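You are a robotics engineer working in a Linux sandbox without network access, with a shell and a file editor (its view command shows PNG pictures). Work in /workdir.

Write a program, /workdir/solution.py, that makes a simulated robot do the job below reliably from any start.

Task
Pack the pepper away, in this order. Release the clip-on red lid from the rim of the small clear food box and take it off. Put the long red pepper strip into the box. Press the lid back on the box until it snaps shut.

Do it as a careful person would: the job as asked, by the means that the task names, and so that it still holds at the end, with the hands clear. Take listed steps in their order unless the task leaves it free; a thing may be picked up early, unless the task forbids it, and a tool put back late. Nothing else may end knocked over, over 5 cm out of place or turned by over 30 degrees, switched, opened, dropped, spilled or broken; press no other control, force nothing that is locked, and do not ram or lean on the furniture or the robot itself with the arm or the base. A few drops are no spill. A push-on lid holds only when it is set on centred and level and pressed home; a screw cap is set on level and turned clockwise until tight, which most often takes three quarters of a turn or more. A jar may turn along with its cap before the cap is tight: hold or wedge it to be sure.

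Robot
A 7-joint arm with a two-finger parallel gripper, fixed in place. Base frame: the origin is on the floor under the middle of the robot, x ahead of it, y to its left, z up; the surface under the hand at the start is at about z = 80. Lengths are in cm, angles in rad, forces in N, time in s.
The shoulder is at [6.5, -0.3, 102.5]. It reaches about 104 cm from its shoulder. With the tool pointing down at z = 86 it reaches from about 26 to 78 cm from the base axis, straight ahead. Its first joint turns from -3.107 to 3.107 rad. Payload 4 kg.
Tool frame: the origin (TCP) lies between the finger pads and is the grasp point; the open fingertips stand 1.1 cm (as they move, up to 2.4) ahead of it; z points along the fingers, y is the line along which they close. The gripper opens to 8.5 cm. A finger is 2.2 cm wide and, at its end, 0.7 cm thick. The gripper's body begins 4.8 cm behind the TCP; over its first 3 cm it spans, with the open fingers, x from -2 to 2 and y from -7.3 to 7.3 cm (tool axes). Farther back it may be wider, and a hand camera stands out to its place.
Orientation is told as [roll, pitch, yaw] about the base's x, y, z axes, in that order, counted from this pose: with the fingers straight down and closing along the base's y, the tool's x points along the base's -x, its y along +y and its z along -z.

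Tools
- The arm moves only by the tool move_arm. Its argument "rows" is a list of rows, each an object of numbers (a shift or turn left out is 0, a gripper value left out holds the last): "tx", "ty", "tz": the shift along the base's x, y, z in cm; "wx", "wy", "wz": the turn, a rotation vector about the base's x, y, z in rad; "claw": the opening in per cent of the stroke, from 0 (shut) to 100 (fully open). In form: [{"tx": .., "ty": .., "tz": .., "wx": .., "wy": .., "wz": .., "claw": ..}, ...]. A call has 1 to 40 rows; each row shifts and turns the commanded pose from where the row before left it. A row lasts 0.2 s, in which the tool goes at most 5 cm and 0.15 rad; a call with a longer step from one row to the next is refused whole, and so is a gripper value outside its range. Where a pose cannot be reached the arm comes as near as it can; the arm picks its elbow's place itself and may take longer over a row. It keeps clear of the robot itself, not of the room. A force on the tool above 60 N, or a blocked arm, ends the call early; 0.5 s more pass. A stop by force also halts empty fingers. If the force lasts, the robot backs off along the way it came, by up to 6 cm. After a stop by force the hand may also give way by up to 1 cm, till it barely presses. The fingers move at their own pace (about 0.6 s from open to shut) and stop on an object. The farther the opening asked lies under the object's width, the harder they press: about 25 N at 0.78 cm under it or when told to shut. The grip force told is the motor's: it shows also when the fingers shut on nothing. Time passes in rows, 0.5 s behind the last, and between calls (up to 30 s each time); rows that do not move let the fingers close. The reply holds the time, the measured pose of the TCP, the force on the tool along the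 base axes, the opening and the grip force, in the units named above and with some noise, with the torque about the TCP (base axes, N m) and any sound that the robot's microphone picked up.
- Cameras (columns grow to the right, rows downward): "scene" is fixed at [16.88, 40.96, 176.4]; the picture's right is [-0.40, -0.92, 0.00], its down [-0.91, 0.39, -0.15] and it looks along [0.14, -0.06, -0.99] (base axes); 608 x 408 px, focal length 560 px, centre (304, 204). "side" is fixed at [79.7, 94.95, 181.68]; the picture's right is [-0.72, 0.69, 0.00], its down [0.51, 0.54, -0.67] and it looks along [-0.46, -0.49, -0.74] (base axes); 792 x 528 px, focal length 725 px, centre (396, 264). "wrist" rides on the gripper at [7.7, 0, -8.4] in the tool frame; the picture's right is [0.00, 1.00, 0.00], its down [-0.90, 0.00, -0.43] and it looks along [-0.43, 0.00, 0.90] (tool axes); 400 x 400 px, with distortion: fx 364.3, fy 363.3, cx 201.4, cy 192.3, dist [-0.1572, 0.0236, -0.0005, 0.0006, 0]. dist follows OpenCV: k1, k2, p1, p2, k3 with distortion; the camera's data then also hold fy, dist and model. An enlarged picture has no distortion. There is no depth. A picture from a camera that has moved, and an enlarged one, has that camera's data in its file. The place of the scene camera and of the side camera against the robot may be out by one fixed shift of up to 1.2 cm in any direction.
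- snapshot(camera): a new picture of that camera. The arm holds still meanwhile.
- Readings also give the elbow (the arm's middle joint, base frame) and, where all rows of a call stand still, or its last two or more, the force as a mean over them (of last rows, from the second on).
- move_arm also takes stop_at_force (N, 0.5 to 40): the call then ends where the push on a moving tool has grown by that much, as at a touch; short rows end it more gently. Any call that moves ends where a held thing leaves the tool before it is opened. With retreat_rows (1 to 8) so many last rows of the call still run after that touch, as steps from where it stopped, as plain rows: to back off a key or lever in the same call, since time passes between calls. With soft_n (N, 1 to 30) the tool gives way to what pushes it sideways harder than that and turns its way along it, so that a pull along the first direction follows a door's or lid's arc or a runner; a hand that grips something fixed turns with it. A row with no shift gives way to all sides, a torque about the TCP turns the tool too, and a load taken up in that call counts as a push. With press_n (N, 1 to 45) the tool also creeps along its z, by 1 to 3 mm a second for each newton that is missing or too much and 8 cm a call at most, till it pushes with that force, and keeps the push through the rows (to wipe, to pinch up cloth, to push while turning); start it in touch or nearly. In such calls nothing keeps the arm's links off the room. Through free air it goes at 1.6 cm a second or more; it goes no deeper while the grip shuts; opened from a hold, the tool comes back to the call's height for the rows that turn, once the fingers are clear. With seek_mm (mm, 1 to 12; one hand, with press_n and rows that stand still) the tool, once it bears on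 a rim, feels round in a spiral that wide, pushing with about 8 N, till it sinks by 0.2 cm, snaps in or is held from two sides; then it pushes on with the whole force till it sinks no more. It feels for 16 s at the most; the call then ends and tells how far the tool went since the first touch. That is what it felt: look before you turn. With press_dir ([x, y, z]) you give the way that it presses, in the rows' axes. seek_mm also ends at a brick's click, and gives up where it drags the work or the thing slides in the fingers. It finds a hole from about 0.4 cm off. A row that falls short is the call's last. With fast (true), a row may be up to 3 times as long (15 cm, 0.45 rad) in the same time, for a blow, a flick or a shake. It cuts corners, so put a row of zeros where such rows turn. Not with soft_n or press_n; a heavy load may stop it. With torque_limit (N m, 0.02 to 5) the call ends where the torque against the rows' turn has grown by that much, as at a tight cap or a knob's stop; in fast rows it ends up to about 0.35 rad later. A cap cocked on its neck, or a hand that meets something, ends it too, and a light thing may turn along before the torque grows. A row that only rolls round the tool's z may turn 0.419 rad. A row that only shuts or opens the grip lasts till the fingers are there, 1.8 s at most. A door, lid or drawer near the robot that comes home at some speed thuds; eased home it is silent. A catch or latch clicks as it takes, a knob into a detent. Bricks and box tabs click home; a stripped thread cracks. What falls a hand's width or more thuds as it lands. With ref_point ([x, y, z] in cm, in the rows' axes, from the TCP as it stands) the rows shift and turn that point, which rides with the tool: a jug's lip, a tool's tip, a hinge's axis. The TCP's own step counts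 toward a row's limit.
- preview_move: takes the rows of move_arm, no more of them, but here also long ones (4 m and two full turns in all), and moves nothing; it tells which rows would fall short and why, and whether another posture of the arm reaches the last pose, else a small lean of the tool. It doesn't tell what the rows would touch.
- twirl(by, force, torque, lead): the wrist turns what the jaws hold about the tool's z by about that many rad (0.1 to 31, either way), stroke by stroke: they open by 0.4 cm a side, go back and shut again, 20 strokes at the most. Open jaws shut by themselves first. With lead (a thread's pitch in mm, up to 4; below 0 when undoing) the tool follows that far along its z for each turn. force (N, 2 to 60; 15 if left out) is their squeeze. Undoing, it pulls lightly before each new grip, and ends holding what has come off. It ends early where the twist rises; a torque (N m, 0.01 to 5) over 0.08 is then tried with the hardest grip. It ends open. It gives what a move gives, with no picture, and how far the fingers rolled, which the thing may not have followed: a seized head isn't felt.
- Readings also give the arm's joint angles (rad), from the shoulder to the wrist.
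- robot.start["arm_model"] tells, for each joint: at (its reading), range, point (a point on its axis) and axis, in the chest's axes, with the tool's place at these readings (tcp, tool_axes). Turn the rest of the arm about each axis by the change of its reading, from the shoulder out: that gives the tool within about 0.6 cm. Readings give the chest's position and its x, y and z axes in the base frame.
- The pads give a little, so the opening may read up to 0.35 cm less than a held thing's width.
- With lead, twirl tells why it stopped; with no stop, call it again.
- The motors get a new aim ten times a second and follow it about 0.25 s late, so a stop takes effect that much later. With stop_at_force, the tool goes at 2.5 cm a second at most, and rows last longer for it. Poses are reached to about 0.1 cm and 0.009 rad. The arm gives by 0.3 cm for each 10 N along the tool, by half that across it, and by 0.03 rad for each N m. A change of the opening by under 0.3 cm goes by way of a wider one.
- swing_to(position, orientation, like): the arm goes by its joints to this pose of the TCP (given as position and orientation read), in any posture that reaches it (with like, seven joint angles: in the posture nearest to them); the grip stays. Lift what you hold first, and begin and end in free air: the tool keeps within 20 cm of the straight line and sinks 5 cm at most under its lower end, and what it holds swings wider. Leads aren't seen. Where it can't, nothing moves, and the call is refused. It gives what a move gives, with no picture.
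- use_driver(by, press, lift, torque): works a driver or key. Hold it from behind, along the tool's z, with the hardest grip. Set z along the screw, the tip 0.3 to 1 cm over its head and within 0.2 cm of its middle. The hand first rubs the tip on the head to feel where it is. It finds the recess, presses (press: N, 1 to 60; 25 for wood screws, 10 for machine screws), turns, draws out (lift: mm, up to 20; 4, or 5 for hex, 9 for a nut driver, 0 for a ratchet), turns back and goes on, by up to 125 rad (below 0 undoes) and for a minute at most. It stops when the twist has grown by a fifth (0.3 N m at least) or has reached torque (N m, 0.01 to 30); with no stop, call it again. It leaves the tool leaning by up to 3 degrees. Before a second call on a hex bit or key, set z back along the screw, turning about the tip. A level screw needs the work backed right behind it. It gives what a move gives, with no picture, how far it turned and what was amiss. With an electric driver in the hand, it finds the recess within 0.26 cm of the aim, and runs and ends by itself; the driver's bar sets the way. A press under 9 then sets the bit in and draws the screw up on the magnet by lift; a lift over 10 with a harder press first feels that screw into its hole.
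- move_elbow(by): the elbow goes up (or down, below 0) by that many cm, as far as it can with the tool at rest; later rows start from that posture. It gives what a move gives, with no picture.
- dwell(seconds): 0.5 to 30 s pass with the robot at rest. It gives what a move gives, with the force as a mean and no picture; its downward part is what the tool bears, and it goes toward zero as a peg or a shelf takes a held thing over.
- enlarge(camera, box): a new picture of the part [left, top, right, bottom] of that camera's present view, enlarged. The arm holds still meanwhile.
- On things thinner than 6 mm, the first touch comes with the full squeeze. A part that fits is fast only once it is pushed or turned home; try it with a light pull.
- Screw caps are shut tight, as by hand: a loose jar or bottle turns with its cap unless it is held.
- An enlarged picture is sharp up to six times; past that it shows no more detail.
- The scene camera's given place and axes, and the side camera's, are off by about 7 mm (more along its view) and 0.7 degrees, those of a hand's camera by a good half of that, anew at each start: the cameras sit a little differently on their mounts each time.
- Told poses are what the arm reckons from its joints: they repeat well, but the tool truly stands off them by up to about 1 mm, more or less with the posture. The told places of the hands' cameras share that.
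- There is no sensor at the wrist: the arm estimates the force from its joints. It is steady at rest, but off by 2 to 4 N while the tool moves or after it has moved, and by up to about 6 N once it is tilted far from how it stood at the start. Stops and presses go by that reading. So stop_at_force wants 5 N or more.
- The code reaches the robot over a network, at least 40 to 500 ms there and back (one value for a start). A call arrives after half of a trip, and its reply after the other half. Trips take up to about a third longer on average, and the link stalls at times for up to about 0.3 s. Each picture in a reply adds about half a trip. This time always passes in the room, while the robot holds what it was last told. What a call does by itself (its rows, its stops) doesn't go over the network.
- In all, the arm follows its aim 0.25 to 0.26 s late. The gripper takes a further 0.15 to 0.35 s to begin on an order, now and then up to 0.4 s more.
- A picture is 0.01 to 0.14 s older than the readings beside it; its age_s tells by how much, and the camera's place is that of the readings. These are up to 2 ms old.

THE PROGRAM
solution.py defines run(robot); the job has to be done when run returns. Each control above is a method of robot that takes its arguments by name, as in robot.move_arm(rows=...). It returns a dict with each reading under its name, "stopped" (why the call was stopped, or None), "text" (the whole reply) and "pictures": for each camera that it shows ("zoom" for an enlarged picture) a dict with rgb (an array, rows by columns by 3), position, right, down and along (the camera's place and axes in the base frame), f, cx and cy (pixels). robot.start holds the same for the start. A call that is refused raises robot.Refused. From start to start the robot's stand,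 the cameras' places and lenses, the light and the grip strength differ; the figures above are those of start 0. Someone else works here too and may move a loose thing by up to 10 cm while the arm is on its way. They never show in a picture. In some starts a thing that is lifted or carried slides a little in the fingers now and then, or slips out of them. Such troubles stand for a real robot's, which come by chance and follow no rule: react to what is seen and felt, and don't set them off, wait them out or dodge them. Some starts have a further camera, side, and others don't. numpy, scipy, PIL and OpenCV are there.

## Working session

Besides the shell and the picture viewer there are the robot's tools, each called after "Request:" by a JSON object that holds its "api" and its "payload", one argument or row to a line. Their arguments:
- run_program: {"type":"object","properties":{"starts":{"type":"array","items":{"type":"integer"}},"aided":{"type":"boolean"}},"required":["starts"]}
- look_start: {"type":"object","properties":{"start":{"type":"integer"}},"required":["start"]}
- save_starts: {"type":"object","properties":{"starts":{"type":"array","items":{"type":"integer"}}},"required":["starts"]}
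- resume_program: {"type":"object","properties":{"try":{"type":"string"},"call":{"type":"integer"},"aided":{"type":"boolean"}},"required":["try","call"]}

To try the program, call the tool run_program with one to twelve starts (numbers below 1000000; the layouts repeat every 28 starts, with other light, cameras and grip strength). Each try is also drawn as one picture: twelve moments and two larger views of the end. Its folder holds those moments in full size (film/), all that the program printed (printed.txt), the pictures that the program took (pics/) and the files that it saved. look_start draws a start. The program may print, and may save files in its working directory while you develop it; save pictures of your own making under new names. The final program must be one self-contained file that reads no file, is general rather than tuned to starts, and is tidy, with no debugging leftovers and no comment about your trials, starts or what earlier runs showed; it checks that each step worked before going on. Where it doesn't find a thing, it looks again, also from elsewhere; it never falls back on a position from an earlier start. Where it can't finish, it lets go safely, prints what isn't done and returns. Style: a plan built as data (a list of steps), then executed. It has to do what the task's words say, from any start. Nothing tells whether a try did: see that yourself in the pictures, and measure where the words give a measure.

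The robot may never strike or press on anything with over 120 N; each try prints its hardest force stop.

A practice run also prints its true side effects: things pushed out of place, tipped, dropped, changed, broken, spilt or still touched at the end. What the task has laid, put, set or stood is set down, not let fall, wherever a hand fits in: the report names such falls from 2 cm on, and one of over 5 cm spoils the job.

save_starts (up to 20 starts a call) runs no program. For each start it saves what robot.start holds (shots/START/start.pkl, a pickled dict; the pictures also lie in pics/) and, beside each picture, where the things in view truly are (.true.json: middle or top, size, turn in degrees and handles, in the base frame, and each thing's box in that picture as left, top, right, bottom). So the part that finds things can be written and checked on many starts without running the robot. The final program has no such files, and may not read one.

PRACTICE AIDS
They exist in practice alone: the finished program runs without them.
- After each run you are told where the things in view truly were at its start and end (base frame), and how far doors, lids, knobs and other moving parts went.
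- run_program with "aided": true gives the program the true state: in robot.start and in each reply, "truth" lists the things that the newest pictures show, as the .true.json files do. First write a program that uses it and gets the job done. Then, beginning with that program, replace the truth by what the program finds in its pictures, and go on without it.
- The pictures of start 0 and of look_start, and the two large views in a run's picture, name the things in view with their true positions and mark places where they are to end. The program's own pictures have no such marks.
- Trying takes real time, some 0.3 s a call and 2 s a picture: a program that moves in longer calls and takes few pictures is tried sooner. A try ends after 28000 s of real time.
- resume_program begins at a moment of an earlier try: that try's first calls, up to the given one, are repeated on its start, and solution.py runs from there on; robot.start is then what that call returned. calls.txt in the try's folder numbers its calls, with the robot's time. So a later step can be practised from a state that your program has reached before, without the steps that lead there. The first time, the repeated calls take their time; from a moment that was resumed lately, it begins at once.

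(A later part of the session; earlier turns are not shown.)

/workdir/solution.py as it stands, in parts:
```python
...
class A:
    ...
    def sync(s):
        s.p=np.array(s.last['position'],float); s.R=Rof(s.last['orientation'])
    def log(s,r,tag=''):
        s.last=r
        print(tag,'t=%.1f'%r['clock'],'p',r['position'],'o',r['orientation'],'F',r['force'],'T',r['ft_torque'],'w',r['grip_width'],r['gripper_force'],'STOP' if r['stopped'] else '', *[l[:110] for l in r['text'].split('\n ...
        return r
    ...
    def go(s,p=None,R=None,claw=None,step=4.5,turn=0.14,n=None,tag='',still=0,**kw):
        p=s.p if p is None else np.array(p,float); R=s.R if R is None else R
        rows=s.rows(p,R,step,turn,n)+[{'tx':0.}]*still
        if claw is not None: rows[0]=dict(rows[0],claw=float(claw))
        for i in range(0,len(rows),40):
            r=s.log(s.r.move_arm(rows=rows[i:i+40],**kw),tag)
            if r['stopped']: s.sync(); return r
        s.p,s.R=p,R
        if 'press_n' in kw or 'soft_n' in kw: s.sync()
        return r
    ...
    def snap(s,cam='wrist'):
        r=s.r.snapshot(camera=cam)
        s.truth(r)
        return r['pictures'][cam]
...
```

View /workdir/v/a.png

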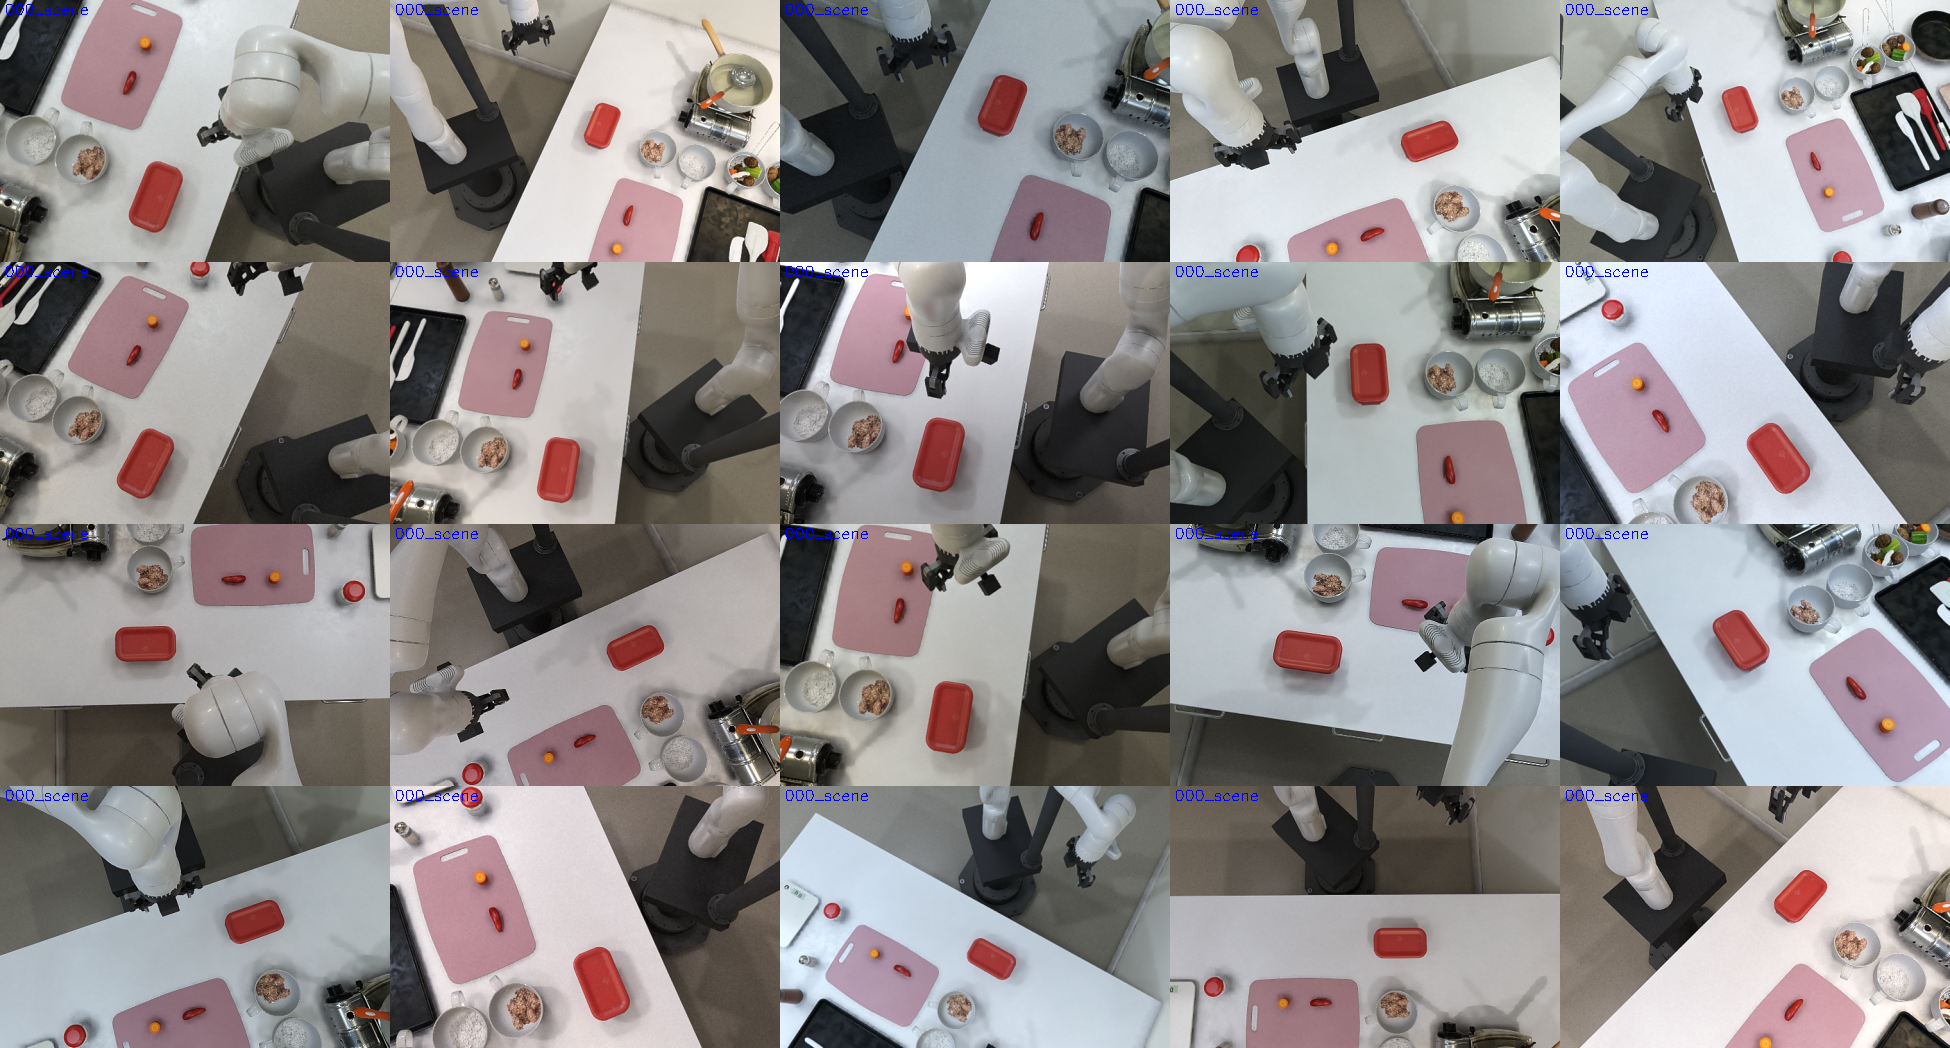

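```bash
cd /workdir && tail -n 30 e7.py e8.py e9.py e10.py e11.py e12.py; cat runs/013_start3/printed.txt | cut -c1-170 | head -30; cat runs/014_start3/printed.txt | cut -c1-170; cat start0/pics/000_wrist.json
```

```text
==> e7.py <==
def run(robot):
    a=A(robot)
    a.grip(65)
    a.by([0,0.6,0],step=0.1)
    a.snap(); 
    a.grip(0)
    a.snap(); 
    for i in range(5):
        a.swing([44,18.8,86.15],[-0.12,0,0],turn=0.02)
        a.snap()

==> e8.py <==
def run(robot):
    a=A(robot)
    th=math.radians(62)
    R=frame([0,math.sin(th),-math.cos(th)],[0,0,1])
    a.go([44,11,100],claw=100)
    a.go([44,11,100],frame([0,0,-1],[0,-1,0]))
    r=a.go([44,11,100],frame([0,0,-1],[1,0,0]))
    r=a.go([44,11,100],frame([0,0,-1],[0,1,0]))
    r=a.go([44,11,100],R); print(r['joint angles'])
    a.go([44,14,86],R,step=2)
    a.go([44,14,82.55],R,step=0.5,stop_at_force=8)
    a.snap()
    a.go([44,18.5,82.55],R,step=0.5,stop_at_force=8)
    a.snap(); a.zoom('side',[44,20,83],90)
    a.go([44,27-5.8,82.55],R,step=0.3,stop_at_force=8)
    a.snap(); a.zoom('side',[44,20,83],90)
    a.grip(0)
    a.snap(); a.zoom('side',[44,20,83],90)

==> e9.py <==
def run(robot):
    a=A(robot)
    for i in range(8):
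        a.swing([44,21.7,83.2],[-0.08,0,0],turn=0.02)
        a.zoom('side',[44,24,84],130)

==> e10.py <==
def run(robot):
    a=A(robot)
    a.grip(100)
    a.snap()
    a.by([0,-1,0],step=0.2)
    a.snap()
    a.by([0,-5,1],step=1)
    a.snap()
    a.log(robot.dwell(seconds=3))
    R=frame([0,0,-1],[0,1,0])
    a.go([44,15,92],R,claw=68)
    a.go([44,16.5,86.4],R,step=1.5)
    a.snap()
    y=a.T['lid']['centre'][1]
    a.go([44,y-8.9,86.4],R,step=0.3)
    a.grip(0)
    a.snap()
    for i in range(3):
        a.by([0,0,1.5],step=0.25)
        a.zoom('side',[44,25,85],150)

==> e11.py <==
def run(robot):
    a=A(robot)
    a.R=frame([0,0,-1],[0,1,0]); R=a.R
    a.snap()
    a.by([0,-21,0],step=2)
    a.go([44,a.p[1],83],step=1.5)
    a.go([44,a.p[1],81.7],step=0.2,stop_at_force=5)
    a.snap()
    a.grip(72)
    a.by([0,-1.2,0.2],step=0.5)
    a.by([0,0,10])
    a.snap()
    for p,R in (([44,27.6-7.7+10,100],R),([44,27.6-7.7+7,95],R),([44+3,27.6,100],frame([0,0,-1],[-1,0,0])),([63,3,95],frame([0,0,-1],[0,1,0]))):
        a.go(p,R); c=a.snap()
    a.zoom('wrist',[63.1,1,81],100,c)
    a.zoom('scene',[44,27,83],70)
    a.zoom('side',[44,27,83],130)

==> e12.py <==
def run(robot):
    a=A(robot)
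    R=frame([0,0,-1],[0,1,0])
    def pep():
        a.zoom('side',[44,27,84],110); print('   pepper',a.T['pepper strip'])
    a.go([63.1,0.8,88],R,claw=55)
    a.go([63.1,0.8,82.95],R,step=1)
    a.grip(0); a.snap()
    a.go([63.1,0.8,91],R,step=2)
    a.go([43.9,27.6,91],R,step=3); a.snap()
    a.go([43.9,27.6,86],R,step=1.5)
    a.go([43.9,27.6,82.5],R,step=0.25,stop_at_force=5); pep()
    a.go([43.9,27.6,88],R,step=1.5)
    R2=rv([0,0,0.8])@R
    a.go([43.9,27.6,88],R2)
    a.go([43.9,27.6,85.5],R2)
    a.go([43.9,27.6,82.5],R2,step=0.25,stop_at_force=5); pep(); a.snap()
    a.grip(38); pep()
    a.by([0,0,10],step=1.5); pep()
    a.go([44,-5,95],R,claw=68); a.snap()
    L=a.T['lid']['centre']
    a.go([L[0],L[1]-10.5,82.4],R,step=2)
    a.go([L[0],L[1]-9.15,82.3],R,step=0.3)
    a.grip(0); a.snap()
    a.by([0,0,8],step=1.5); a.snap(); pep()
 t=23.4 p [43.99, 10.96, 100.01] o [0.0, -0.96, 1.572] F [0.5, -1.1, 2.1] T [-0.02, 0.03, 0.32] w 8.51 0.1 
 t=25.4 p [44.06, 10.92, 100.09] o [-0.004, 0.0, 1.565] F [0.1, -0.3, 0.1] T [0.13, -0.01, -0.01] w 8.51 0.1 
 t=28.4 p [44.03, 10.97, 100.0] o [-0.007, 0.007, -3.138] F [-0.4, -1.2, 0.7] T [0.19, -0.16, 0.09] w 8.51 0.0 
 t=31.4 p [44.03, 10.92, 100.0] o [-0.002, 0.005, -1.569] F [1.2, -0.5, -0.9] T [0.31, 0.03, 0.07] w 8.51 0.0 
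 t=33.7 p [44.0, 10.96, 100.03] o [-0.002, 1.087, -1.566] F [-2.6, -1.8, 1.4] T [-0.06, -0.26, -0.08] w 8.51 0.0 
[-0.845, 0.639, -0.641, 1.895, -0.737, 1.182, 2.278]
 t=36.0 p [44.03, 14.04, 86.03] o [-0.004, 1.087, -1.566] F [-0.1, -2.2, 3.2] T [-0.47, -0.04, 0.22] w 8.51 0.0 
 t=38.0 p [44.03, 14.05, 82.56] o [-0.004, 1.085, -1.566] F [0.1, -1.3, 2.2] T [-0.19, 0.01, 0.3] w 8.51 0.0 
       food box [44.0, 27.0, 83.0] y-90.0 t0  | lid [44.0, 27.0, 85.9] y-90.0 t0 
 t=40.6 p [44.0, 18.55, 82.54] o [-0.004, 1.085, -1.566] F [-0.8, -2.5, 1.3] T [-0.16, 0.09, 0.02] w 8.51 0.0 
       food box [44.0, 27.0, 83.0] y-90.0 t0  | lid [44.0, 27.0, 85.9] y-90.0 t0 
       food box [44.0, 27.0, 83.0] y-90.0 t0  | lid [44.0, 27.0, 85.9] y-90.0 t0 
 t=43.5 p [43.94, 21.2, 82.57] o [-0.004, 1.085, -1.566] F [0.4, -2.1, 2.7] T [-0.27, -0.04, 0.25] w 8.51 0.1 
       food box [44.0, 27.0, 83.0] y-90.0 t0  | lid [44.0, 27.0, 85.9] y-90.0 t0 
       food box [44.0, 27.0, 83.0] y-90.0 t0  | lid [44.0, 27.0, 85.9] y-90.0 t0 
grip t=45.5 p [43.98, 21.25, 82.6] o [-0.004, 1.085, -1.567] F [0.7, -2.0, 2.4] T [-0.33, -0.11, 0.22] w 7.75 41.1  mean force: [0.46, -1.84, 2.91]
       food box [43.9, 27.2, 83.0] y-90.0 t0  | lid [43.9, 27.2, 85.9] y-90.0 t0 
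       food box [43.9, 27.2, 83.0] y-90.0 t0  | lid [43.9, 27.2, 85.9] y-90.0 t0 
swing t=47.2 p [44.01, 21.17, 82.65] o [-0.005, 1.011, -1.571] F [1.4, -1.6, 2.8] T [0.11, -0.05, 0.16] w 7.75 40.4 
       food box [44.0, 27.2, 83.0] y-91.0 t0  | lid [44.0, 27.2, 85.9] y-91.0 t0 
swing t=48.9 p [43.97, 21.16, 82.71] o [-0.005, 0.931, -1.573] F [-1.3, -1.0, 3.4] T [0.19, -0.22, -0.02] w 7.75 41.1 
       food box [44.0, 27.2, 83.0] y-91.0 t0  | lid [44.0, 27.2, 85.9] y-91.0 t0 
swing t=50.4 p [43.99, 21.09, 82.77] o [-0.007, 0.854, -1.575] F [-0.3, -1.4, 5.1] T [0.03, -0.14, 0.21] w 7.75 40.3 
       food box [44.0, 27.2, 83.0] y-91.0 t0  | lid [44.0, 27.2, 85.9] y-91.0 t0 
swing t=52.0 p [43.98, 21.06, 82.84] o [-0.007, 0.768, -1.578] F [-0.5, -1.9, 4.0] T [0.1, -0.1, 0.15] w 7.75 40.6 
       food box [44.0, 27.2, 83.0] y-91.0 t0  | lid [44.0, 27.2, 85.9] y-91.0 t0 
swing t=53.5 p [44.0, 20.99, 82.91] o [-0.009, 0.69, -1.574] F [-1.7, -0.2, 4.1] T [-0.03, -0.22, 0.13] w 7.75 40.2 
       food box [44.0, 27.2, 83.0] y-91.0 t0  | lid [44.0, 27.2, 85.9] y-91.0 t0 
swing t=55.1 p [43.97, 20.97, 82.99] o [-0.009, 0.609, -1.576] F [-0.3, -1.5, 4.4] T [0.17, -0.03, 0.27] w 7.75 40.0  heard: pop
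       food box [44.0, 27.2, 83.0] y-91.0 t0  | lid [44.0, 27.3, 86.0] y-91.0 t0 
swing t=56.6 p [44.01, 20.94, 83.06] o [-0.007, 0.537, -1.575] F [-1.5, -1.2, 5.7] T [0.51, -0.06, 0.21] w 7.75 40.7 
       food box [44.0, 27.2, 83.0] y-91.0 t0  | lid [44.0, 27.3, 86.3] y-91.0 t2 
swing t=58.2 p [44.1, 20.89, 83.14] o [-0.005, 0.456, -1.569] F [-1.6, -1.7, 4.9] T [0.65, -0.08, 0.15] w 7.72 39.3 
       food box [44.1, 27.3, 83.1] y-91.0 t0  | lid [44.1, 27.4, 86.3] y-91.0 t1 
{"position": [16.44, 28.85, 119.43], "right": [0.0, 1.0, 0.0004], "down": [0.9028, -0.0002, 0.4303], "along": [0.4303, 0.0004, -0.9028], "f": 364.3, "cx": 201.4, "cy": 192.3, "fy": 363.3, "dist": [-0.1572, 0.0236, -0.0005, 0.0006, 0], "model": "radial", "age_s": 0.04}
```

```bash
cd /workdir && mkdir -p old && mv e*.py old/ && cat > v1.py <<'EOF'
import math
import re

import cv2
import numpy as np
from scipy.optimize import least_squares
from scipy.spatial.transform import Rotation

COUNTER = 80.0
RIM = 86.1
LOOK = 25.0


class Trouble(Exception):
    pass


def wrap(angle, period=2 * math.pi):
    return (angle + period / 2) % period - period / 2


def ahead(heading):
    return np.array([math.cos(heading), math.sin(heading)])


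def axes(pose):
    heading, roll, lean = pose[3:]
    return Rotation.from_euler("ZXY", [heading, roll, -lean]).as_matrix() @ np.diag([1.0, -1.0, -1.0])


def pose_at(xy, z, heading, lean=0.0, roll=0.0):
    return np.array([xy[0], xy[1], z, heading, roll, lean], float)


class Arm:
    def __init__(self, robot):
        self.robot = robot
        self.state = robot.start
        self.sounds = []

    def call(self, tool, **arguments):
        reply = getattr(self.robot, tool)(**arguments)
        self.sounds += re.findall(r"heard: (.*)", reply["text"])
        if "position" in reply:
            self.state = reply
        return reply

    @staticmethod
    def bearing(xy):
        return math.atan2(xy[1], xy[0] - 6.5)

    def pose(self):
        turn = Rotation.from_euler("xyz", self.state["orientation"]) * Rotation.from_euler("z", math.pi)
        heading, roll, lean = turn.as_euler("ZXY")
        place = self.state["position"]
        near = self.bearing(place) + self.state["joint angles"][6]
        return np.array([*place, near + wrap(heading - near), roll, -lean])

    def follow(self, path, claw=None, rest=0, **options):
        rows, last = [], self.pose()
        for pose in path:
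            turn = Rotation.from_matrix(axes(pose) @ axes(last).T).as_rotvec()
            rows.append(dict(zip(("tx", "ty", "tz", "wx", "wy", "wz"), map(float, [*(pose - last)[:3], *turn]))))
            last = pose
        if claw is not None:
            rows[0]["claw"] = float(claw)
        rows += [{"tz": 0.0}] * rest
        for first in range(0, len(rows), 40):
            if self.call("move_arm", rows=rows[first:first + 40], **options)["stopped"]:
                return False
        return True

    def go(self, goal, step=4.5, turn=0.13, **options):
        start, goal = self.pose(), np.array(goal, float)
        goal[3] = self.bearing(goal) + wrap(goal[3] - self.bearing(goal))
        change = goal - start
        rows = max(np.linalg.norm(change[:3]) / step, np.linalg.norm(change[3:]) / turn, 1)
        if "stop_at_force" in options:
            shares = np.linspace(0, 1, math.ceil(rows) + 1)[1:]
        else:
            shares = (1 - np.cos(np.linspace(0, math.pi, math.ceil(rows * math.pi / 2) + 1)[1:])) / 2
        return self.follow([start + share * change for share in shares], **options)

    def shift(self, forward=0.0, up=0.0, **options):
        goal = self.pose()
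        goal[:3] += [*(forward * ahead(goal[3])), up]
        return self.go(goal, **options)

    def claw(self, width):
        return self.call("move_arm", rows=[{"claw": float(np.clip(width / 8.5 * 100, 0, 100))}])


def project(picture, points):
    offset = points - np.array(picture["position"])
    depth = np.maximum(offset @ picture["along"], 1e-3)
    x, y = offset @ picture["right"] / depth, offset @ picture["down"] / depth
    if picture.get("dist") is not None:
        k1, k2, p1, p2, k3 = picture["dist"]
        r = x * x + y * y
        gain = 1 + k1 * r + k2 * r ** 2 + k3 * r ** 3
        x, y = x * gain + 2 * p1 * x * y + p2 * (r + 2 * x * x), y * gain + p1 * (r + 2 * y * y) + 2 * p2 * x * y
    return picture["cx"] + picture["f"] * x, picture["cy"] + picture.get("fy", picture["f"]) * y


def on_plane(picture, pixels, z):
    pixels = np.asarray(pixels, float).reshape(-1, 1, 2)
    lens = np.array([[picture["f"], 0, picture["cx"]], [0, picture.get("fy", picture["f"]), picture["cy"]], [0, 0, 1]])
    dist = picture.get("dist")
    flat = cv2.undistortPoints(pixels, lens, None if dist is None else np.array(dist, float)).reshape(-1, 2)
    rays = np.array(picture["along"]) + flat @ np.array([picture["right"], picture["down"]])
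    place = np.array(picture["position"])
    return place[:2] + rays[:, :2] * ((z - place[2]) / np.minimum(rays[:, 2:], -1e-3))


def red_outlines(picture, z, zoom=3):
    rgb = cv2.GaussianBlur(picture["rgb"].astype(np.float32), (0, 0), 0.8)
    red, green, blue = cv2.split(cv2.resize(rgb, None, fx=zoom, fy=zoom))
    mask = (red - np.maximum(green, blue) - np.maximum(green - blue, 0)) > 0.16 * (red + green + blue) + 4
    contours, _ = cv2.findContours(mask.astype(np.uint8), cv2.RETR_EXTERNAL, cv2.CHAIN_APPROX_NONE)
    found = []
    for contour in contours:
        if len(contour) < 12 * zoom:
            continue
        pixels = contour[:, 0]
        cut = pixels.min() == 0 or (pixels.max(axis=0) >= np.array(mask.shape[::-1]) - 1).any()
        points = on_plane(picture, (pixels + 0.5) / zoom - 0.5, z)
        centre, size, angle = cv2.minAreaRect(points.astype(np.float32))
        yaw = math.radians(angle if size[0] > size[1] else angle + 90)
        found.append(dict(points=points, xy=np.array(centre), length=max(size), width=min(size), yaw=yaw, cut=cut,
                          area=cv2.contourArea(points.astype(np.float32))))
    return found


def edge_distance(points, x, y, yaw, length, width, radius):
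    local = np.abs((points - [x, y]) @ np.array([ahead(yaw), ahead(yaw + math.pi / 2)]).T)
    local -= [length / 2 - radius, width / 2 - radius]
    return np.linalg.norm(np.maximum(local, 0), axis=1) + np.minimum(local.max(axis=1), 0) - radius


def fit_lid(blob):
    guess = [*blob["xy"], blob["yaw"], blob["length"], blob["width"], 2.5]
    fit = least_squares(lambda p: edge_distance(blob["points"][::4], *p), guess, loss="cauchy", f_scale=0.05)
    return dict(xy=fit.x[:2], yaw=fit.x[2], length=fit.x[3], width=fit.x[4], radius=fit.x[5],
                error=np.median(np.abs(fit.fun)))


def best(blobs, length, width):
    return min(blobs, key=lambda b: abs(math.log(b["length"] / length)) + abs(math.log(b["width"] / width + 1e-6)))


class Job:
    def __init__(self, robot):
        self.arm = Arm(robot)
        wrist = robot.start["pictures"]["wrist"]
        hand = axes(self.arm.pose())
        self.mount = hand.T @ (np.array(wrist["position"]) - robot.start["position"])
        along = hand.T @ wrist["along"]
        self.look_lean = math.atan2(-along[0], along[2])
        self.offset = np.zeros(2)
        self.scene = robot.start["pictures"]["scene"]

    def snap(self, camera="wrist"):
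        return self.arm.call("snapshot", camera=camera)["pictures"][camera]

    def view(self, xy, z, heading, height=LOOK):
        pose = pose_at(xy, z + height, heading, self.look_lean)
        pose[:3] -= axes(pose) @ self.mount
        self.arm.go(pose, claw=100, rest=1)
        picture = dict(self.snap())
        picture["position"] = picture["position"] + self.offset @ np.array([picture["right"], picture["down"]])
        return picture

    def lid(self, xy, z, heading):
        for _ in range(4):
            picture = self.view(xy, z + 0.5, heading)
            blob = best(red_outlines(picture, z + 0.5), 17, 9.8)
            if not blob["cut"] and np.linalg.norm(blob["xy"] - xy) < 2:
                lid = fit_lid(blob)
                lid["heading"] = heading + wrap(lid["yaw"] - heading, math.pi)
                lid["frame"] = np.array([picture["right"], picture["down"]])[:, :2].T
                lid["z"] = z
                print("LID", {k: np.round(v, 3).tolist() for k, v in lid.items() if k != "frame"})
                return lid
            print("RECENTRE", blob["xy"])
            xy = blob["xy"]
        raise Trouble("no lid")

    def take_lid(self, lid):
        arm, h = self.arm, lid["heading"]
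        at = lambda s, dz: pose_at(lid["xy"] - s * ahead(h), lid["z"] + dz, h)
        arm.go(at(10.6, 6), claw=68)
        arm.go(at(10.6, 0.55), step=0.5, stop_at_force=8)
        arm.go(at(9.15, 0.55), step=0.4, rest=1)
        arm.claw(0)
        pose = arm.pose()
        self.hold = ((lid["xy"] - pose[:2]) @ ahead(h), pose[2] - lid["z"])
        print("HOLD", self.hold)
        self.snap()

    def carry_pose(self, xy, z, heading, roll=0.0):
        pose = pose_at(xy, z, heading, roll=roll)
        pose[:3] -= axes(pose) @ [self.hold[0], 0, self.hold[1]]
        return pose

    def run(self):
        arm = self.arm
        blob = best(red_outlines(self.scene, 86.4), 17, 9.8)
        pep = best(red_outlines(self.scene, 81.3), 7.4, 2.5)
        print("SCENE", blob["xy"], blob["yaw"], pep["xy"], pep["yaw"])
        xy = blob["xy"]
        h = min((blob["yaw"], blob["yaw"] + math.pi), key=lambda h: np.linalg.norm(xy - 33 * ahead(h) - [6.5, 0]))
        h = arm.bearing(xy) + wrap(h - arm.bearing(xy))
        other = h - math.copysign(2.1, h - arm.bearing(xy))
        for _ in range(3):
            a = self.lid(xy, 85.9, h)
            b = self.lid(a["xy"], 85.9, other)
            lid = self.lid(a["xy"], 85.9, h)
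            xy = lid["xy"]
            if np.linalg.norm(a["xy"] - lid["xy"]) < 0.2:
                break
        self.offset = np.linalg.solve(lid["frame"] - b["frame"], b["xy"] - lid["xy"])
        print("OFFSET", self.offset)
        lid = self.lid(xy, 85.9, h)
        h = lid["heading"]
        at = lambda s, z, lean: pose_at(lid["xy"] - s * ahead(h), z, h, lean)
        arm.go(at(14, 91, 1.082))
        arm.go(at(13, 82.55, 1.082), step=0.5, stop_at_force=8)
        self.snap()
        arm.go(at(5.8, 82.55, 1.082), step=0.4, stop_at_force=8)
        self.snap()
        arm.claw(0)
        path = []
        for turn in np.arange(1, 33) * 0.02:
            path.append(at(5.3 + 0.5 * math.cos(turn) + 0.65 * math.sin(turn),
                           83.2 - 0.65 * math.cos(turn) + 0.5 * math.sin(turn), 1.082 - turn))
        arm.follow(path)
        self.snap()
        arm.claw(8.5)
        arm.shift(forward=-1, step=0.3)
        arm.shift(forward=-5.5, up=1, step=1.5)
        arm.shift(up=10)
        lid = self.lid(lid["xy"], 86.1, h)
        box, h = lid["xy"], lid["heading"]
        self.take_lid(lid)
        arm.go(self.carry_pose(box, 89.3, h), step=0.6)
        self.snap()
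        park = box - 21 * ahead(h)
        arm.go(self.carry_pose(park, 89.3, h), step=3)
        self.snap()
        arm.go(self.carry_pose(park, 82.8, h), step=2)
        self.snap()
        arm.go(self.carry_pose(park, 81.4, h), step=0.2, stop_at_force=5)
        arm.claw(6.1)
        arm.shift(forward=-1.3, up=0.2, step=0.6)
        arm.shift(up=12)
        self.view(box, RIM, h)
        self.view(box, RIM, h, 38)
        self.snap("scene")
        xy = pep["xy"]
        ph = arm.bearing(xy) + wrap(pep["yaw"] - arm.bearing(xy), math.pi)
        for _ in range(3):
            pep = best(red_outlines(self.view(xy, 81.3, ph), 81.3), 7.4, 2.5)
            print("PEP", pep["xy"], pep["yaw"], pep["length"], pep["width"])
            moved, xy = np.linalg.norm(pep["xy"] - xy), pep["xy"]
            if moved < 3:
                break
        ph += wrap(pep["yaw"] - ph, math.pi)
        grasp = pose_at(xy, 80.9, ph, 0.3)
        grasp[:3] -= 2.38 * axes(grasp)[:, 2]
        arm.go(grasp + [0, 0, 5, 0, 0, 0], claw=52)
        self.snap()
        arm.go(grasp, step=0.5, stop_at_force=8)
        for width in (2.9, 2.58, 2.26, 1.94, 1.62):
            if arm.claw(width)["gripper_force"] > 7:
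                break
        self.snap()
        arm.shift(up=3, step=1)
        arm.go(pose_at(xy, 91.5, ph), step=2)
        self.snap()
        arm.go(pose_at(box, 91.5, h), step=3)
        self.snap()
        arm.go(pose_at(box, 86, h), step=1.5)
        arm.go(pose_at(box, 84.3, h), step=0.25, stop_at_force=5)
        self.snap()
        arm.claw(arm.state["grip_width"] + 0.7)
        arm.shift(up=10, step=2)
        self.view(box, RIM, h)
        self.view(box, RIM, other)
        self.snap("scene")
        lid = self.lid(park, 81.8, h)
        self.take_lid(lid)
        arm.go(self.carry_pose(lid["xy"], 90, h), step=2)
        self.snap()
        left = ahead(h + math.pi / 2)

        def seat(roll, out, up):
            return self.carry_pose(box + left * (4.5 * math.cos(roll) - 4.5 - out), RIM + 4.5 * math.sin(roll) + up, h, roll)
        arm.go(seat(0.25, 0.5, 2.8), step=3)
        self.snap()
        self.snap("scene")
        arm.go(seat(0.25, 0.5, 0.15), step=0.25, stop_at_force=6)
        path = [seat(0.25, out, 0.15) for out in np.linspace(0.5, -0.3, 7)[1:]]
        path += [seat(0.25 * (1 - k), -0.3 - 0.5 * k, 0.15) for k in np.linspace(0, 1, 16)[1:]]
        arm.follow(path, stop_at_force=6)
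        self.snap()
        arm.claw(6.1)
        arm.shift(forward=-1.3, step=0.6)
        arm.shift(up=8)
        lid = self.lid(box, 86.1, h)
        arm.go(pose_at(lid["xy"], 92, h), claw=0)
        arm.go(pose_at(lid["xy"], 88, h), step=0.25, stop_at_force=5)
        arm.call("move_arm", rows=[{"tz": 0.0}] * 8, press_n=25)
        arm.shift(up=12)
        self.snap()
        print("SOUNDS", arm.sounds)


def run(robot):
    Job(robot).run()
EOF
cat > devtail.py <<'EOF'


class _Spy:
    def __init__(s, r):
        s._r = r; s.start = r.start; s.Refused = r.Refused; s.n = 0
    def __getattr__(s, name):
        f = getattr(s._r, name)
        def g(**kw):
            r = f(**kw); s.n += 1
            if name in ('snapshot', 'enlarge'):
                o = ['%s %s y%s t%s' % (t['name'], t['centre'], t.get('yaw'), t.get('tilt')) for t in r.get('truth', []) if t['name'] in ('lid', 'food box', 'pepper strip')]
                print('  #%d %s %s' % (s.n, kw.get('camera'), ' | '.join(o)))
            elif name == 'preview_move':
                print('  #%d preview %s' % (s.n, r['text'][:200].replace('\n', ' / ')))
            else:
                ex = [l[:90] for l in r['text'].split('\n') if l.split(':')[0] not in ('clock', 'position', 'orientation', 'force', 'mean force', 'ft_torque', 'grip_width', 'gripper_force', 'joint angles', 'elbow', 'chest position', 'chest axes', "joints allow a turn about the tool's z of")]
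                print('  #%d t=%.0f n%d p%s o%s F%s w%s/%s j%s %s' % (s.n, r['clock'], len(kw.get('rows', [])), r['position'], np.round(r['orientation'], 2).tolist(), np.round(r['force']).astype(int).tolist(), r['grip_width'], r['gripper_force'], np.round(r['joint angles'], 1).tolist(), ' '.join(ex)))
            return r
        return g
_run = run
def run(robot):
    import io, contextlib, traceback
    buf = io.StringIO()
    try:
        with contextlib.redirect_stdout(buf):
            _run(_Spy(robot))
    except Exception:
        buf.write(traceback.format_exc())
    open('log.txt', 'w').write(buf.getvalue())
    print('\n'.join(l for l in buf.getvalue().split('\n') if not l.startswith('  #'))[-400:])
EOF
cat > mk.sh <<'EOF'
#!/bin/bash
cat "$@" devtail.py > solution.py
EOF
./mk.sh v1.py
cat > t1.py <<'EOF'
import pickle,numpy as np,json
from v1 import *
for n in range(40):
    s=pickle.load(open(f'shots/{n}/start.pkl','rb'))
    T={t['name']:t for t in json.load(open(f'shots/{n}/pics/000_scene.true.json'))['things']}
    c=s['pictures']['scene']
    b=best(red_outlines(c,86.4),17,9.8); P=red_outlines(c,81.3); p=best(P,7.4,2.5)
    print(n,np.round(b['xy']-T['food box']['centre'][:2],1) if 'food box' in T else np.round(b['xy']-T['lid']['centre'][:2],1),'%.1f %.1f'%(b['length'],b['width']),np.round(p['xy']-T['pepper strip']['centre'][:2],1),'%.1f %.1f a%.1f'%(p['length'],p['width'],p['area']),[ '%.1fx%.1f a%.0f'%(q['length'],q['width'],q['area']) for q in P if q is not p and q['area']<100])
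class R: start=s
a=Arm(R); print(a.pose(), axes(a.pose()).round(2)); j=Job(R); print(j.mount,j.look_lean)
EOF
python3 t1.py
```

```text
0 [-0.7  0.6] 16.5 9.5 [-1.3  1.1] 7.1 2.5 a13.9 ['2.9x1.5 a2']
1 [ 1.8 -2.2] 17.1 9.5 [ 1.3 -2.1] 7.2 2.6 a14.6 ['2.5x0.5 a1', '11.2x4.7 a39', '2.8x1.7 a2', '5.3x1.5 a6']
2 [ 0.6 -0.2] 17.6 9.7 [0.9 0.1] 7.3 2.5 a14.0 ['3.7x2.2 a6', '2.1x1.4 a2']
3 [ 1.4 -0.3] 17.2 9.9 [ 0.9 -0.6] 7.3 2.6 a14.6 ['6.4x4.2 a22', '5.7x2.5 a7']
4 [-3.   0.5] 17.4 9.6 [-2.9  0.1] 7.2 2.4 a13.6 ['6.0x3.2 a15', '1.4x0.4 a0', '2.3x0.5 a1', '25.8x5.7 a81', '2.7x0.8 a1', '2.1x0.8 a1']
5 [0.4 1.7] 17.0 9.9 [0.8 1.7] 7.3 2.7 a15.4 ['3.2x2.0 a4', '17.1x3.8 a39', '6.1x5.5 a28']
6 [-0.2  0.8] 16.8 9.7 [-0.2  1. ] 7.3 2.6 a14.9 ['11.7x2.8 a17', '1.1x0.6 a0', '3.1x1.9 a4', '6.2x2.3 a10', '3.5x1.6 a4', '2.6x1.7 a3']
7 [ 1.  -1.5] 16.9 9.8 [ 1.4 -1.4] 7.3 2.5 a14.5 ['1.9x1.2 a2']
8 [ 0.3 -0.6] 16.9 9.4 [-0.4 -0.3] 7.1 2.6 a14.1 ['2.2x0.7 a1', '3.9x2.0 a5', '2.7x1.3 a2']
9 [-0.4 -0.3] 16.7 9.6 [-0.8 -0.4] 7.1 2.4 a13.3 ['3.1x1.6 a2', '6.2x6.2 a30']
10 [2.2 0.2] 17.1 9.9 [2.8 0.6] 7.4 2.7 a15.9 ['6.6x6.4 a33', '3.3x1.8 a3']
11 [-0.3  0.1] 17.1 9.8 [0.  0.5] 7.4 2.7 a15.2 ['6.4x6.2 a31', '3.0x1.3 a2', '15.2x2.7 a28']
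12 [-0.3  0.3] 16.9 9.7 [-0.3  0. ] 7.3 2.7 a15.1 ['6.0x2.8 a9', '3.1x1.8 a3']
13 [-0.4  1.4] 17.0 9.9 [-0.4  1.5] 7.3 2.6 a14.5 ['5.0x1.5 a5']
14 [0.  1.4] 17.4 9.8 [0.3 1.4] 7.1 2.5 a13.8 ['3.0x1.6 a3', '2.0x1.0 a1']
15 [1.5 1.6] 17.2 9.8 [1.3 1.4] 7.3 2.5 a14.5 ['6.3x6.2 a30', '2.4x0.7 a1', '1.1x1.0 a1', '10.6x2.7 a22']
16 [-0.6 -0.7] 16.7 9.6 [-0.9 -0.7] 7.2 2.6 a14.3 ['3.3x2.0 a3', '6.5x6.1 a31']
17 [-0.5  0.7] 16.5 9.4 [-0.8  0.3] 6.9 2.3 a12.1 ['1.9x0.6 a1', '5.9x5.8 a27']
18 [-0.9  0. ] 17.1 9.7 [-0.6 -0.3] 7.4 2.7 a15.7 ['2.9x1.3 a2', '6.4x6.3 a31']
19 [0.2 1.1] 17.8 10.0 [-0.   0.6] 7.4 2.6 a15.2 ['4.7x2.4 a6']
20 [ 0.4 -0.1] 17.3 9.7 [ 0.3 -0.6] 7.2 2.5 a13.8 ['8.7x2.4 a10']
21 [-2.   0.7] 16.6 9.8 [-2.2  1. ] 7.0 2.5 a14.3 ['1.4x0.9 a1', '13.7x2.7 a19', '6.0x5.9 a28', '2.2x2.2 a3', '25.4x5.8 a84']
22 [1.1 0.1] 17.0 9.8 [1.2 0.1] 7.4 2.6 a15.1 ['6.3x6.2 a32', '3.1x1.7 a3']
23 [0.  0.5] 16.7 9.7 [-0.3  0.7] 7.2 2.5 a13.9 ['2.9x1.8 a3', '5.1x2.6 a9', '14.9x3.5 a31']
24 [ 1.2 -1.7] 16.8 9.7 [ 1.2 -1.7] 7.2 2.5 a13.8 ['3.1x1.6 a2', '6.4x6.3 a32']
25 [ 0.4 -1.2] 17.1 9.8 [ 0.6 -1.5] 7.3 2.5 a13.8 ['5.7x2.8 a10', '3.1x2.1 a4', '6.2x3.6 a18']
26 [ 0.5 -0.9] 17.0 9.8 [ 0.1 -0.7] 7.2 2.7 a15.2 ['0.7x0.5 a0', '3.2x1.8 a4', '7.3x5.5 a27', '2.8x1.8 a4']
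27 [-0.8  0.3] 16.9 9.7 [-0.6  0.3] 7.2 2.4 a13.5 ['3.0x1.5 a2', '6.4x6.1 a31']
28 [-0.5  0.5] 16.9 9.8 [-0.3  0.4] 7.3 2.7 a15.0 ['3.2x1.6 a3', '13.4x2.5 a21', '6.4x6.1 a30']
29 [ 0.4 -0.6] 17.1 9.5 [-0.2 -0.7] 7.2 2.6 a14.2 ['1.1x0.2 a0', '1.1x0.9 a1', '4.7x2.4 a7']
30 [-0.2 -1.1] 17.3 9.9 [ 0.4 -1.1] 7.4 2.6 a14.8 ['3.2x2.0 a4', '6.5x6.5 a33']
31 [-1.3  1.3] 17.1 9.6 [-1.6  1.5] 7.1 2.4 a13.4 ['4.1x1.8 a3', '1.9x0.9 a1']
32 [-0.3  1.2] 16.9 9.8 [-0.3  1.3] 7.3 2.6 a14.6 ['3.3x0.9 a2', '3.3x2.3 a5']
33 [-1.4  0.2] 17.4 10.0 [-1.1  0.1] 7.3 2.5 a14.4 ['4.9x1.3 a5', '1.2x0.2 a0', '12.7x2.7 a25']
34 [0.3 1.3] 17.0 9.8 [0.1 1.1] 7.2 2.5 a14.2 ['1.4x0.2 a0', '6.3x5.4 a28', '11.3x2.7 a19']
35 [-0.6 -1. ] 16.7 9.7 [-0.7 -0.9] 7.3 2.7 a15.2 ['6.4x2.5 a9', '6.2x5.0 a20', '6.4x4.4 a17']
36 [-1.3 -0. ] 16.5 9.4 [-1.9  0.3] 7.1 2.4 a13.4 ['2.8x1.2 a2', '5.8x2.4 a10']
37 [0.2 0.3] 17.0 9.7 [0.2 0.5] 7.3 2.5 a14.2 ['13.4x3.4 a26', '3.4x1.6 a2', '6.3x6.2 a30']
38 [-0.2  1.6] 16.6 9.8 [-0.8  1.6] 7.1 2.5 a13.7 ['3.1x2.4 a5', '10.6x2.6 a22', '6.6x6.1 a32']
39 [ 0.7 -0.2] 16.9 10.1 [ 1.  -0.2] 7.3 2.8 a15.9 ['14.3x2.9 a24', '3.8x1.2 a3', '1.5x0.9 a1', '2.7x2.6 a5', '20.5x6.2 a68']
[ 37.26         5.35       114.78         3.14159265   0.
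  -0.        ] [[-1.  0.  0.]
 [ 0.  1.  0.]
 [ 0.  0. -1.]]
[ 7.71  0.03 -8.5 ] 0.4463408707416249
```

Request:
{"api": "run_program", "payload": {
  "starts": [0,1,2,39],
  "aided": true
}}

```text
start 0: the program ran to its end; ended at 185 s after 92 calls; force stops 0; side effects: none; picture: runs/027_start0/film.png
truly, at the start (base frame, cm): food box middle [19.1, 50.2, 83.0], turned -45.0 degrees; pepper strip middle [50.9, 45.3, 81.2], turned -45.0 degrees; lid middle [19.1, 50.2, 85.9], turned -45.0 degrees; utensil drawer middle [31.6, 41.0, 70.2], slid to 0.0 (shut 0.0, open 33.0)
truly, at the end (base frame, cm): food box middle [18.5, 50.2, 83.0], turned -46.0 degrees; pepper strip middle [18.4, 50.2, 81.2], turned -50.0 degrees; lid middle [18.4, 50.2, 86.1], turned -45.0 degrees; minced chicken middle [34.1, 62.7, 82.0]; mince cup middle [36.9, 63.1, 83.8], turned -27.0 degrees; chicken morsel middle [34.3, 67.1, 82.1]; utensil drawer middle [31.6, 41.0, 70.2], slid to 0.0 (shut 0.0, open 33.0); stove knob middle [27.1, 79.4, 84.0], turned to 0.0 degrees (shut 0.0, open 170.0); gas can lever middle [22.9, 84.8, 85.4], slid to 0.0 (shut 0.0, open 2.4); starch cup middle [46.1, 72.4, 83.8], turned -54.0 degrees; ladle middle [28.3, 92.1, 97.1], turned -73.0 degrees; gas can cover middle [37.0, 88.0, 86.7], turned to -0.0 degrees (shut 0.0, open 108.0)
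truly, parts that move: utensil drawer slides from 0 (shut) to 330 (open) mm: 0 at the start, 0 to 0 on the way, 0 at the end; stove knob turns from 0 (shut) to 170 (open) degrees: 0 at the start, 0 to 0 on the way, 0 at the end; gas can lever slides from 0 (shut) to 24 (open) mm: 0 at the start, 0 to 0 on the way, 0 at the end; gas can cover turns from 0 (shut) to 108 (open) degrees: -0 at the start, -0 to -0 on the way, -0 at the end; kitchen timer dial turns from 0 (shut) to 355 (open) degrees: 0 at the start, 0 to 0 on the way, 0 at the end; linen drawer slides from 0 (shut) to 330 (open) mm: 0 at the start, 0 to 0 on the way, 0 at the end
38374328613 2.5743837356567383
LID {'xy': [33.736, 35.635], 'yaw': 2.358, 'length': 17.124, 'width': 9.847, 'radius': 3.037, 'error': 0.009, 'heading': 2.358, 'z': 81.8}
HOLD (np.float64(9.205905465631625), np.float64(0.5600000000000023))
LID {'xy': [18.493, 50.065], 'yaw': 2.346, 'length': 17.034, 'width': 9.759, 'radius': 2.97, 'error': 0.007, 'heading': 2.346, 'z': 86.1}
SOUNDS ['pop', 'snap']

start 1: the program ran to its end; ended at 164 s after 94 calls; force stops 0; side effects: none; picture: runs/027_start1/film.png
truly, at the start (base frame, cm): food box middle [22.6, 53.7, 83.0], turned -45.0 degrees; pepper strip middle [54.5, 48.9, 81.2], turned -45.0 degrees; lid middle [22.6, 53.7, 85.9], turned -45.0 degrees
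truly, at the end (base frame, cm): food box middle [21.8, 53.5, 83.0], turned -45.0 degrees; pepper strip middle [22.1, 53.4, 81.2], turned 133.0 degrees; lid middle [21.8, 53.5, 85.9], turned -45.0 degrees; minced chicken middle [37.6, 66.2, 82.0]; mince cup middle [40.5, 66.6, 83.8], turned -27.0 degrees; chicken morsel middle [37.8, 70.7, 82.1]; stove knob middle [30.6, 83.0, 84.0], turned to 0.0 degrees (shut 0.0, open 170.0); gas can lever middle [26.4, 88.3, 85.4], slid to 0.0 (shut 0.0, open 2.4); starch cup middle [49.6, 75.9, 83.8], turned -54.0 degrees; ladle middle [31.8, 95.7, 97.1], turned -73.0 degrees; gas can cover middle [40.6, 91.6, 86.7], turned to -0.0 degrees (shut 0.0, open 108.0)
truly, parts that move: utensil drawer slides from 0 (shut) to 330 (open) mm: 0 at the start, 0 to 0 on the way, 0 at the end; stove knob turns from 0 (shut) to 170 (open) degrees: 0 at the start, 0 to 0 on the way, 0 at the end; gas can lever slides from 0 (shut) to 24 (open) mm: 0 at the start, 0 to 0 on the way, 0 at the end; gas can cover turns from 0 (shut) to 108 (open) degrees: -0 at the start, -0 to -0 on the way, -0 at the end; kitchen timer dial turns from 0 (shut) to 355 (open) degrees: 0 at the start, 0 to 0 on the way, 0 at the end
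6304302215576 2.4472544193267822
LID {'xy': [37.08, 39.152], 'yaw': 2.338, 'length': 16.377, 'width': 9.423, 'radius': 2.895, 'error': 0.007, 'heading': 2.338, 'z': 81.8}
HOLD (np.float64(9.15787010143261), np.float64(0.5900000000000034))
LID {'xy': [21.758, 53.392], 'yaw': 2.352, 'length': 16.318, 'width': 9.372, 'radius': 2.87, 'error': 0.008, 'heading': 2.352, 'z': 86.1}
SOUNDS ['pop', 'snap']

start 2: the program ran to its end; ended at 155 s after 93 calls; force stops 0; side effects: none; picture: runs/027_start2/film.png
truly, at the start (base frame, cm): food box middle [15.5, 53.7, 83.0], turned -45.0 degrees; pepper strip middle [47.4, 48.8, 81.2], turned -45.0 degrees; lid middle [15.5, 53.7, 85.9], turned -45.0 degrees; utensil drawer middle [28.1, 44.5, 70.2], slid to 0.0 (shut 0.0, open 33.0)
truly, at the end (base frame, cm): food box middle [5.7, 56.2, 83.0], turned -63.0 degrees; pepper strip middle [47.7, 47.5, 81.2], turned -34.0 degrees; lid middle [14.4, 56.0, 83.8], turned -72.0 degrees; minced chicken middle [30.5, 66.2, 82.0]; mince cup middle [33.4, 66.6, 83.8], turned -27.0 degrees; chicken morsel middle [30.8, 70.7, 82.1]; stove knob middle [23.5, 83.0, 84.0], turned to 0.0 degrees (shut 0.0, open 170.0); utensil drawer middle [28.1, 44.5, 70.2], slid to 0.0 (shut 0.0, open 33.0); gas can lever middle [19.4, 88.3, 85.4], slid to 0.0 (shut 0.0, open 2.4); starch cup middle [42.5, 75.9, 83.8], turned -54.0 degrees; cutlery drawer middle [-4.4, 77.0, 70.2], slid to 0.0 (shut 0.0, open 33.0); ladle middle [24.8, 95.7, 97.1], turned -73.0 degrees; gas can cover middle [33.5, 91.6, 86.7], turned to -0.0 degrees (shut 0.0, open 108.0); butane can middle [33.2, 92.4, 84.4], turned -45.0 degrees
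truly, parts that move: utensil drawer slides from 0 (shut) to 330 (open) mm: 0 at the start, 0 to 0 on the way, 0 at the end; stove knob turns from 0 (shut) to 170 (open) degrees: 0 at the start, 0 to 0 on the way, 0 at the end; gas can lever slides from 0 (shut) to 24 (open) mm: 0 at the start, 0 to 0 on the way, 0 at the end; cutlery drawer slides from 0 (shut) to 330 (open) mm: 0 at the start, 0 to 0 on the way, 0 at the end; gas can cover turns from 0 (shut) to 108 (open) degrees: -0 at the start, -0 to -0 on the way, -0 at the end
635
LID {'xy': [29.698, 38.936], 'yaw': 2.342, 'length': 17.618, 'width': 10.125, 'radius': 3.088, 'error': 0.008, 'heading': 2.342, 'z': 81.8}
HOLD (np.float64(9.142092437161564), np.float64(0.5700000000000074))
RECENTRE [14.32035065 56.39544678]
LID {'xy': [14.314, 56.351], 'yaw': 1.92, 'length': 16.295, 'width': 7.677, 'radius': 3.415, 'error': 0.016, 'heading': 1.92, 'z': 86.1}
SOUNDS ['pop']

start 39: the program ran to its end; ended at 158 s after 92 calls; force stops 0; side effects: none; picture: runs/027_start39/film.png
truly, at the start (base frame, cm): food box middle [44.0, 27.0, 83.0], turned -90.0 degrees; pepper strip middle [63.1, 1.0, 81.2], turned -90.0 degrees; lid middle [44.0, 27.0, 85.9], turned -90.0 degrees; carrot piece middle [63.0, -11.0, 81.8], turned -90.0 degrees
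truly, at the end (base frame, cm): food box middle [43.4, 27.5, 83.0], turned -91.0 degrees; pepper strip middle [43.4, 27.2, 81.2], turned 86.0 degrees; lid middle [43.4, 27.5, 85.9], turned -91.0 degrees; minced chicken middle [63.4, 25.2, 82.0]; mince cup middle [65.7, 23.4, 83.8], turned -72.0 degrees; chicken morsel middle [66.7, 28.2, 82.1]; utensil drawer middle [46.3, 11.6, 70.2], slid to 0.0 (shut 0.0, open 33.0); stove knob middle [70.3, 42.0, 84.0], turned to 0.0 degrees (shut 0.0, open 170.0); gas can lever middle [71.2, 48.7, 85.4], slid to 0.0 (shut 0.0, open 2.4); starch cup middle [78.8, 23.6, 83.8], turned -99.0 degrees; cutlery drawer middle [46.3, 57.5, 70.2], slid to 0.0 (shut 0.0, open 33.0); ladle middle [80.2, 50.1, 97.1], turned -118.0 degrees; gas can cover middle [83.5, 41.0, 86.7], turned to -0.0 degrees (shut 0.0, open 108.0)
truly, parts that move: utensil drawer slides from 0 (shut) to 330 (open) mm: 0 at the start, 0 to 0 on the way, 0 at the end; stove knob turns from 0 (shut) to 170 (open) degrees: 0 at the start, 0 to 0 on the way, 0 at the end; gas can lever slides from 0 (shut) to 24 (open) mm: 0 at the start, 0 to 0 on the way, 0 at the end; gas can cover turns from 0 (shut) to 108 (open) degrees: -0 at the start, -0 to -0 on the way, -0 at the end; cutlery drawer slides from 0 (shut) to 330 (open) mm: 0 at the start, 0 to 0 on the way, 0 at the end; kitchen timer dial turns from 0 (shut) to 355 (open) degrees: 0 at the start, 0 to 0 on the way, 0 at the end; linen drawer slides from 0 (shut) to 330 (open) mm: 0 at the start, 0 to 0 on the way, 0 at the end
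52316379547119 2.5901010036468506
LID {'xy': [43.936, 6.43], 'yaw': 1.57, 'length': 17.285, 'width': 9.944, 'radius': 3.039, 'error': 0.007, 'heading': 1.57, 'z': 81.8}
HOLD (np.float64(9.189735143061304), np.float64(0.5400000000000063))
LID {'xy': [43.406, 27.487], 'yaw': 1.559, 'length': 17.217, 'width': 9.887, 'radius': 3.008, 'error': 0.008, 'heading': 1.559, 'z': 86.1}
SOUNDS ['pop', 'snap']
```

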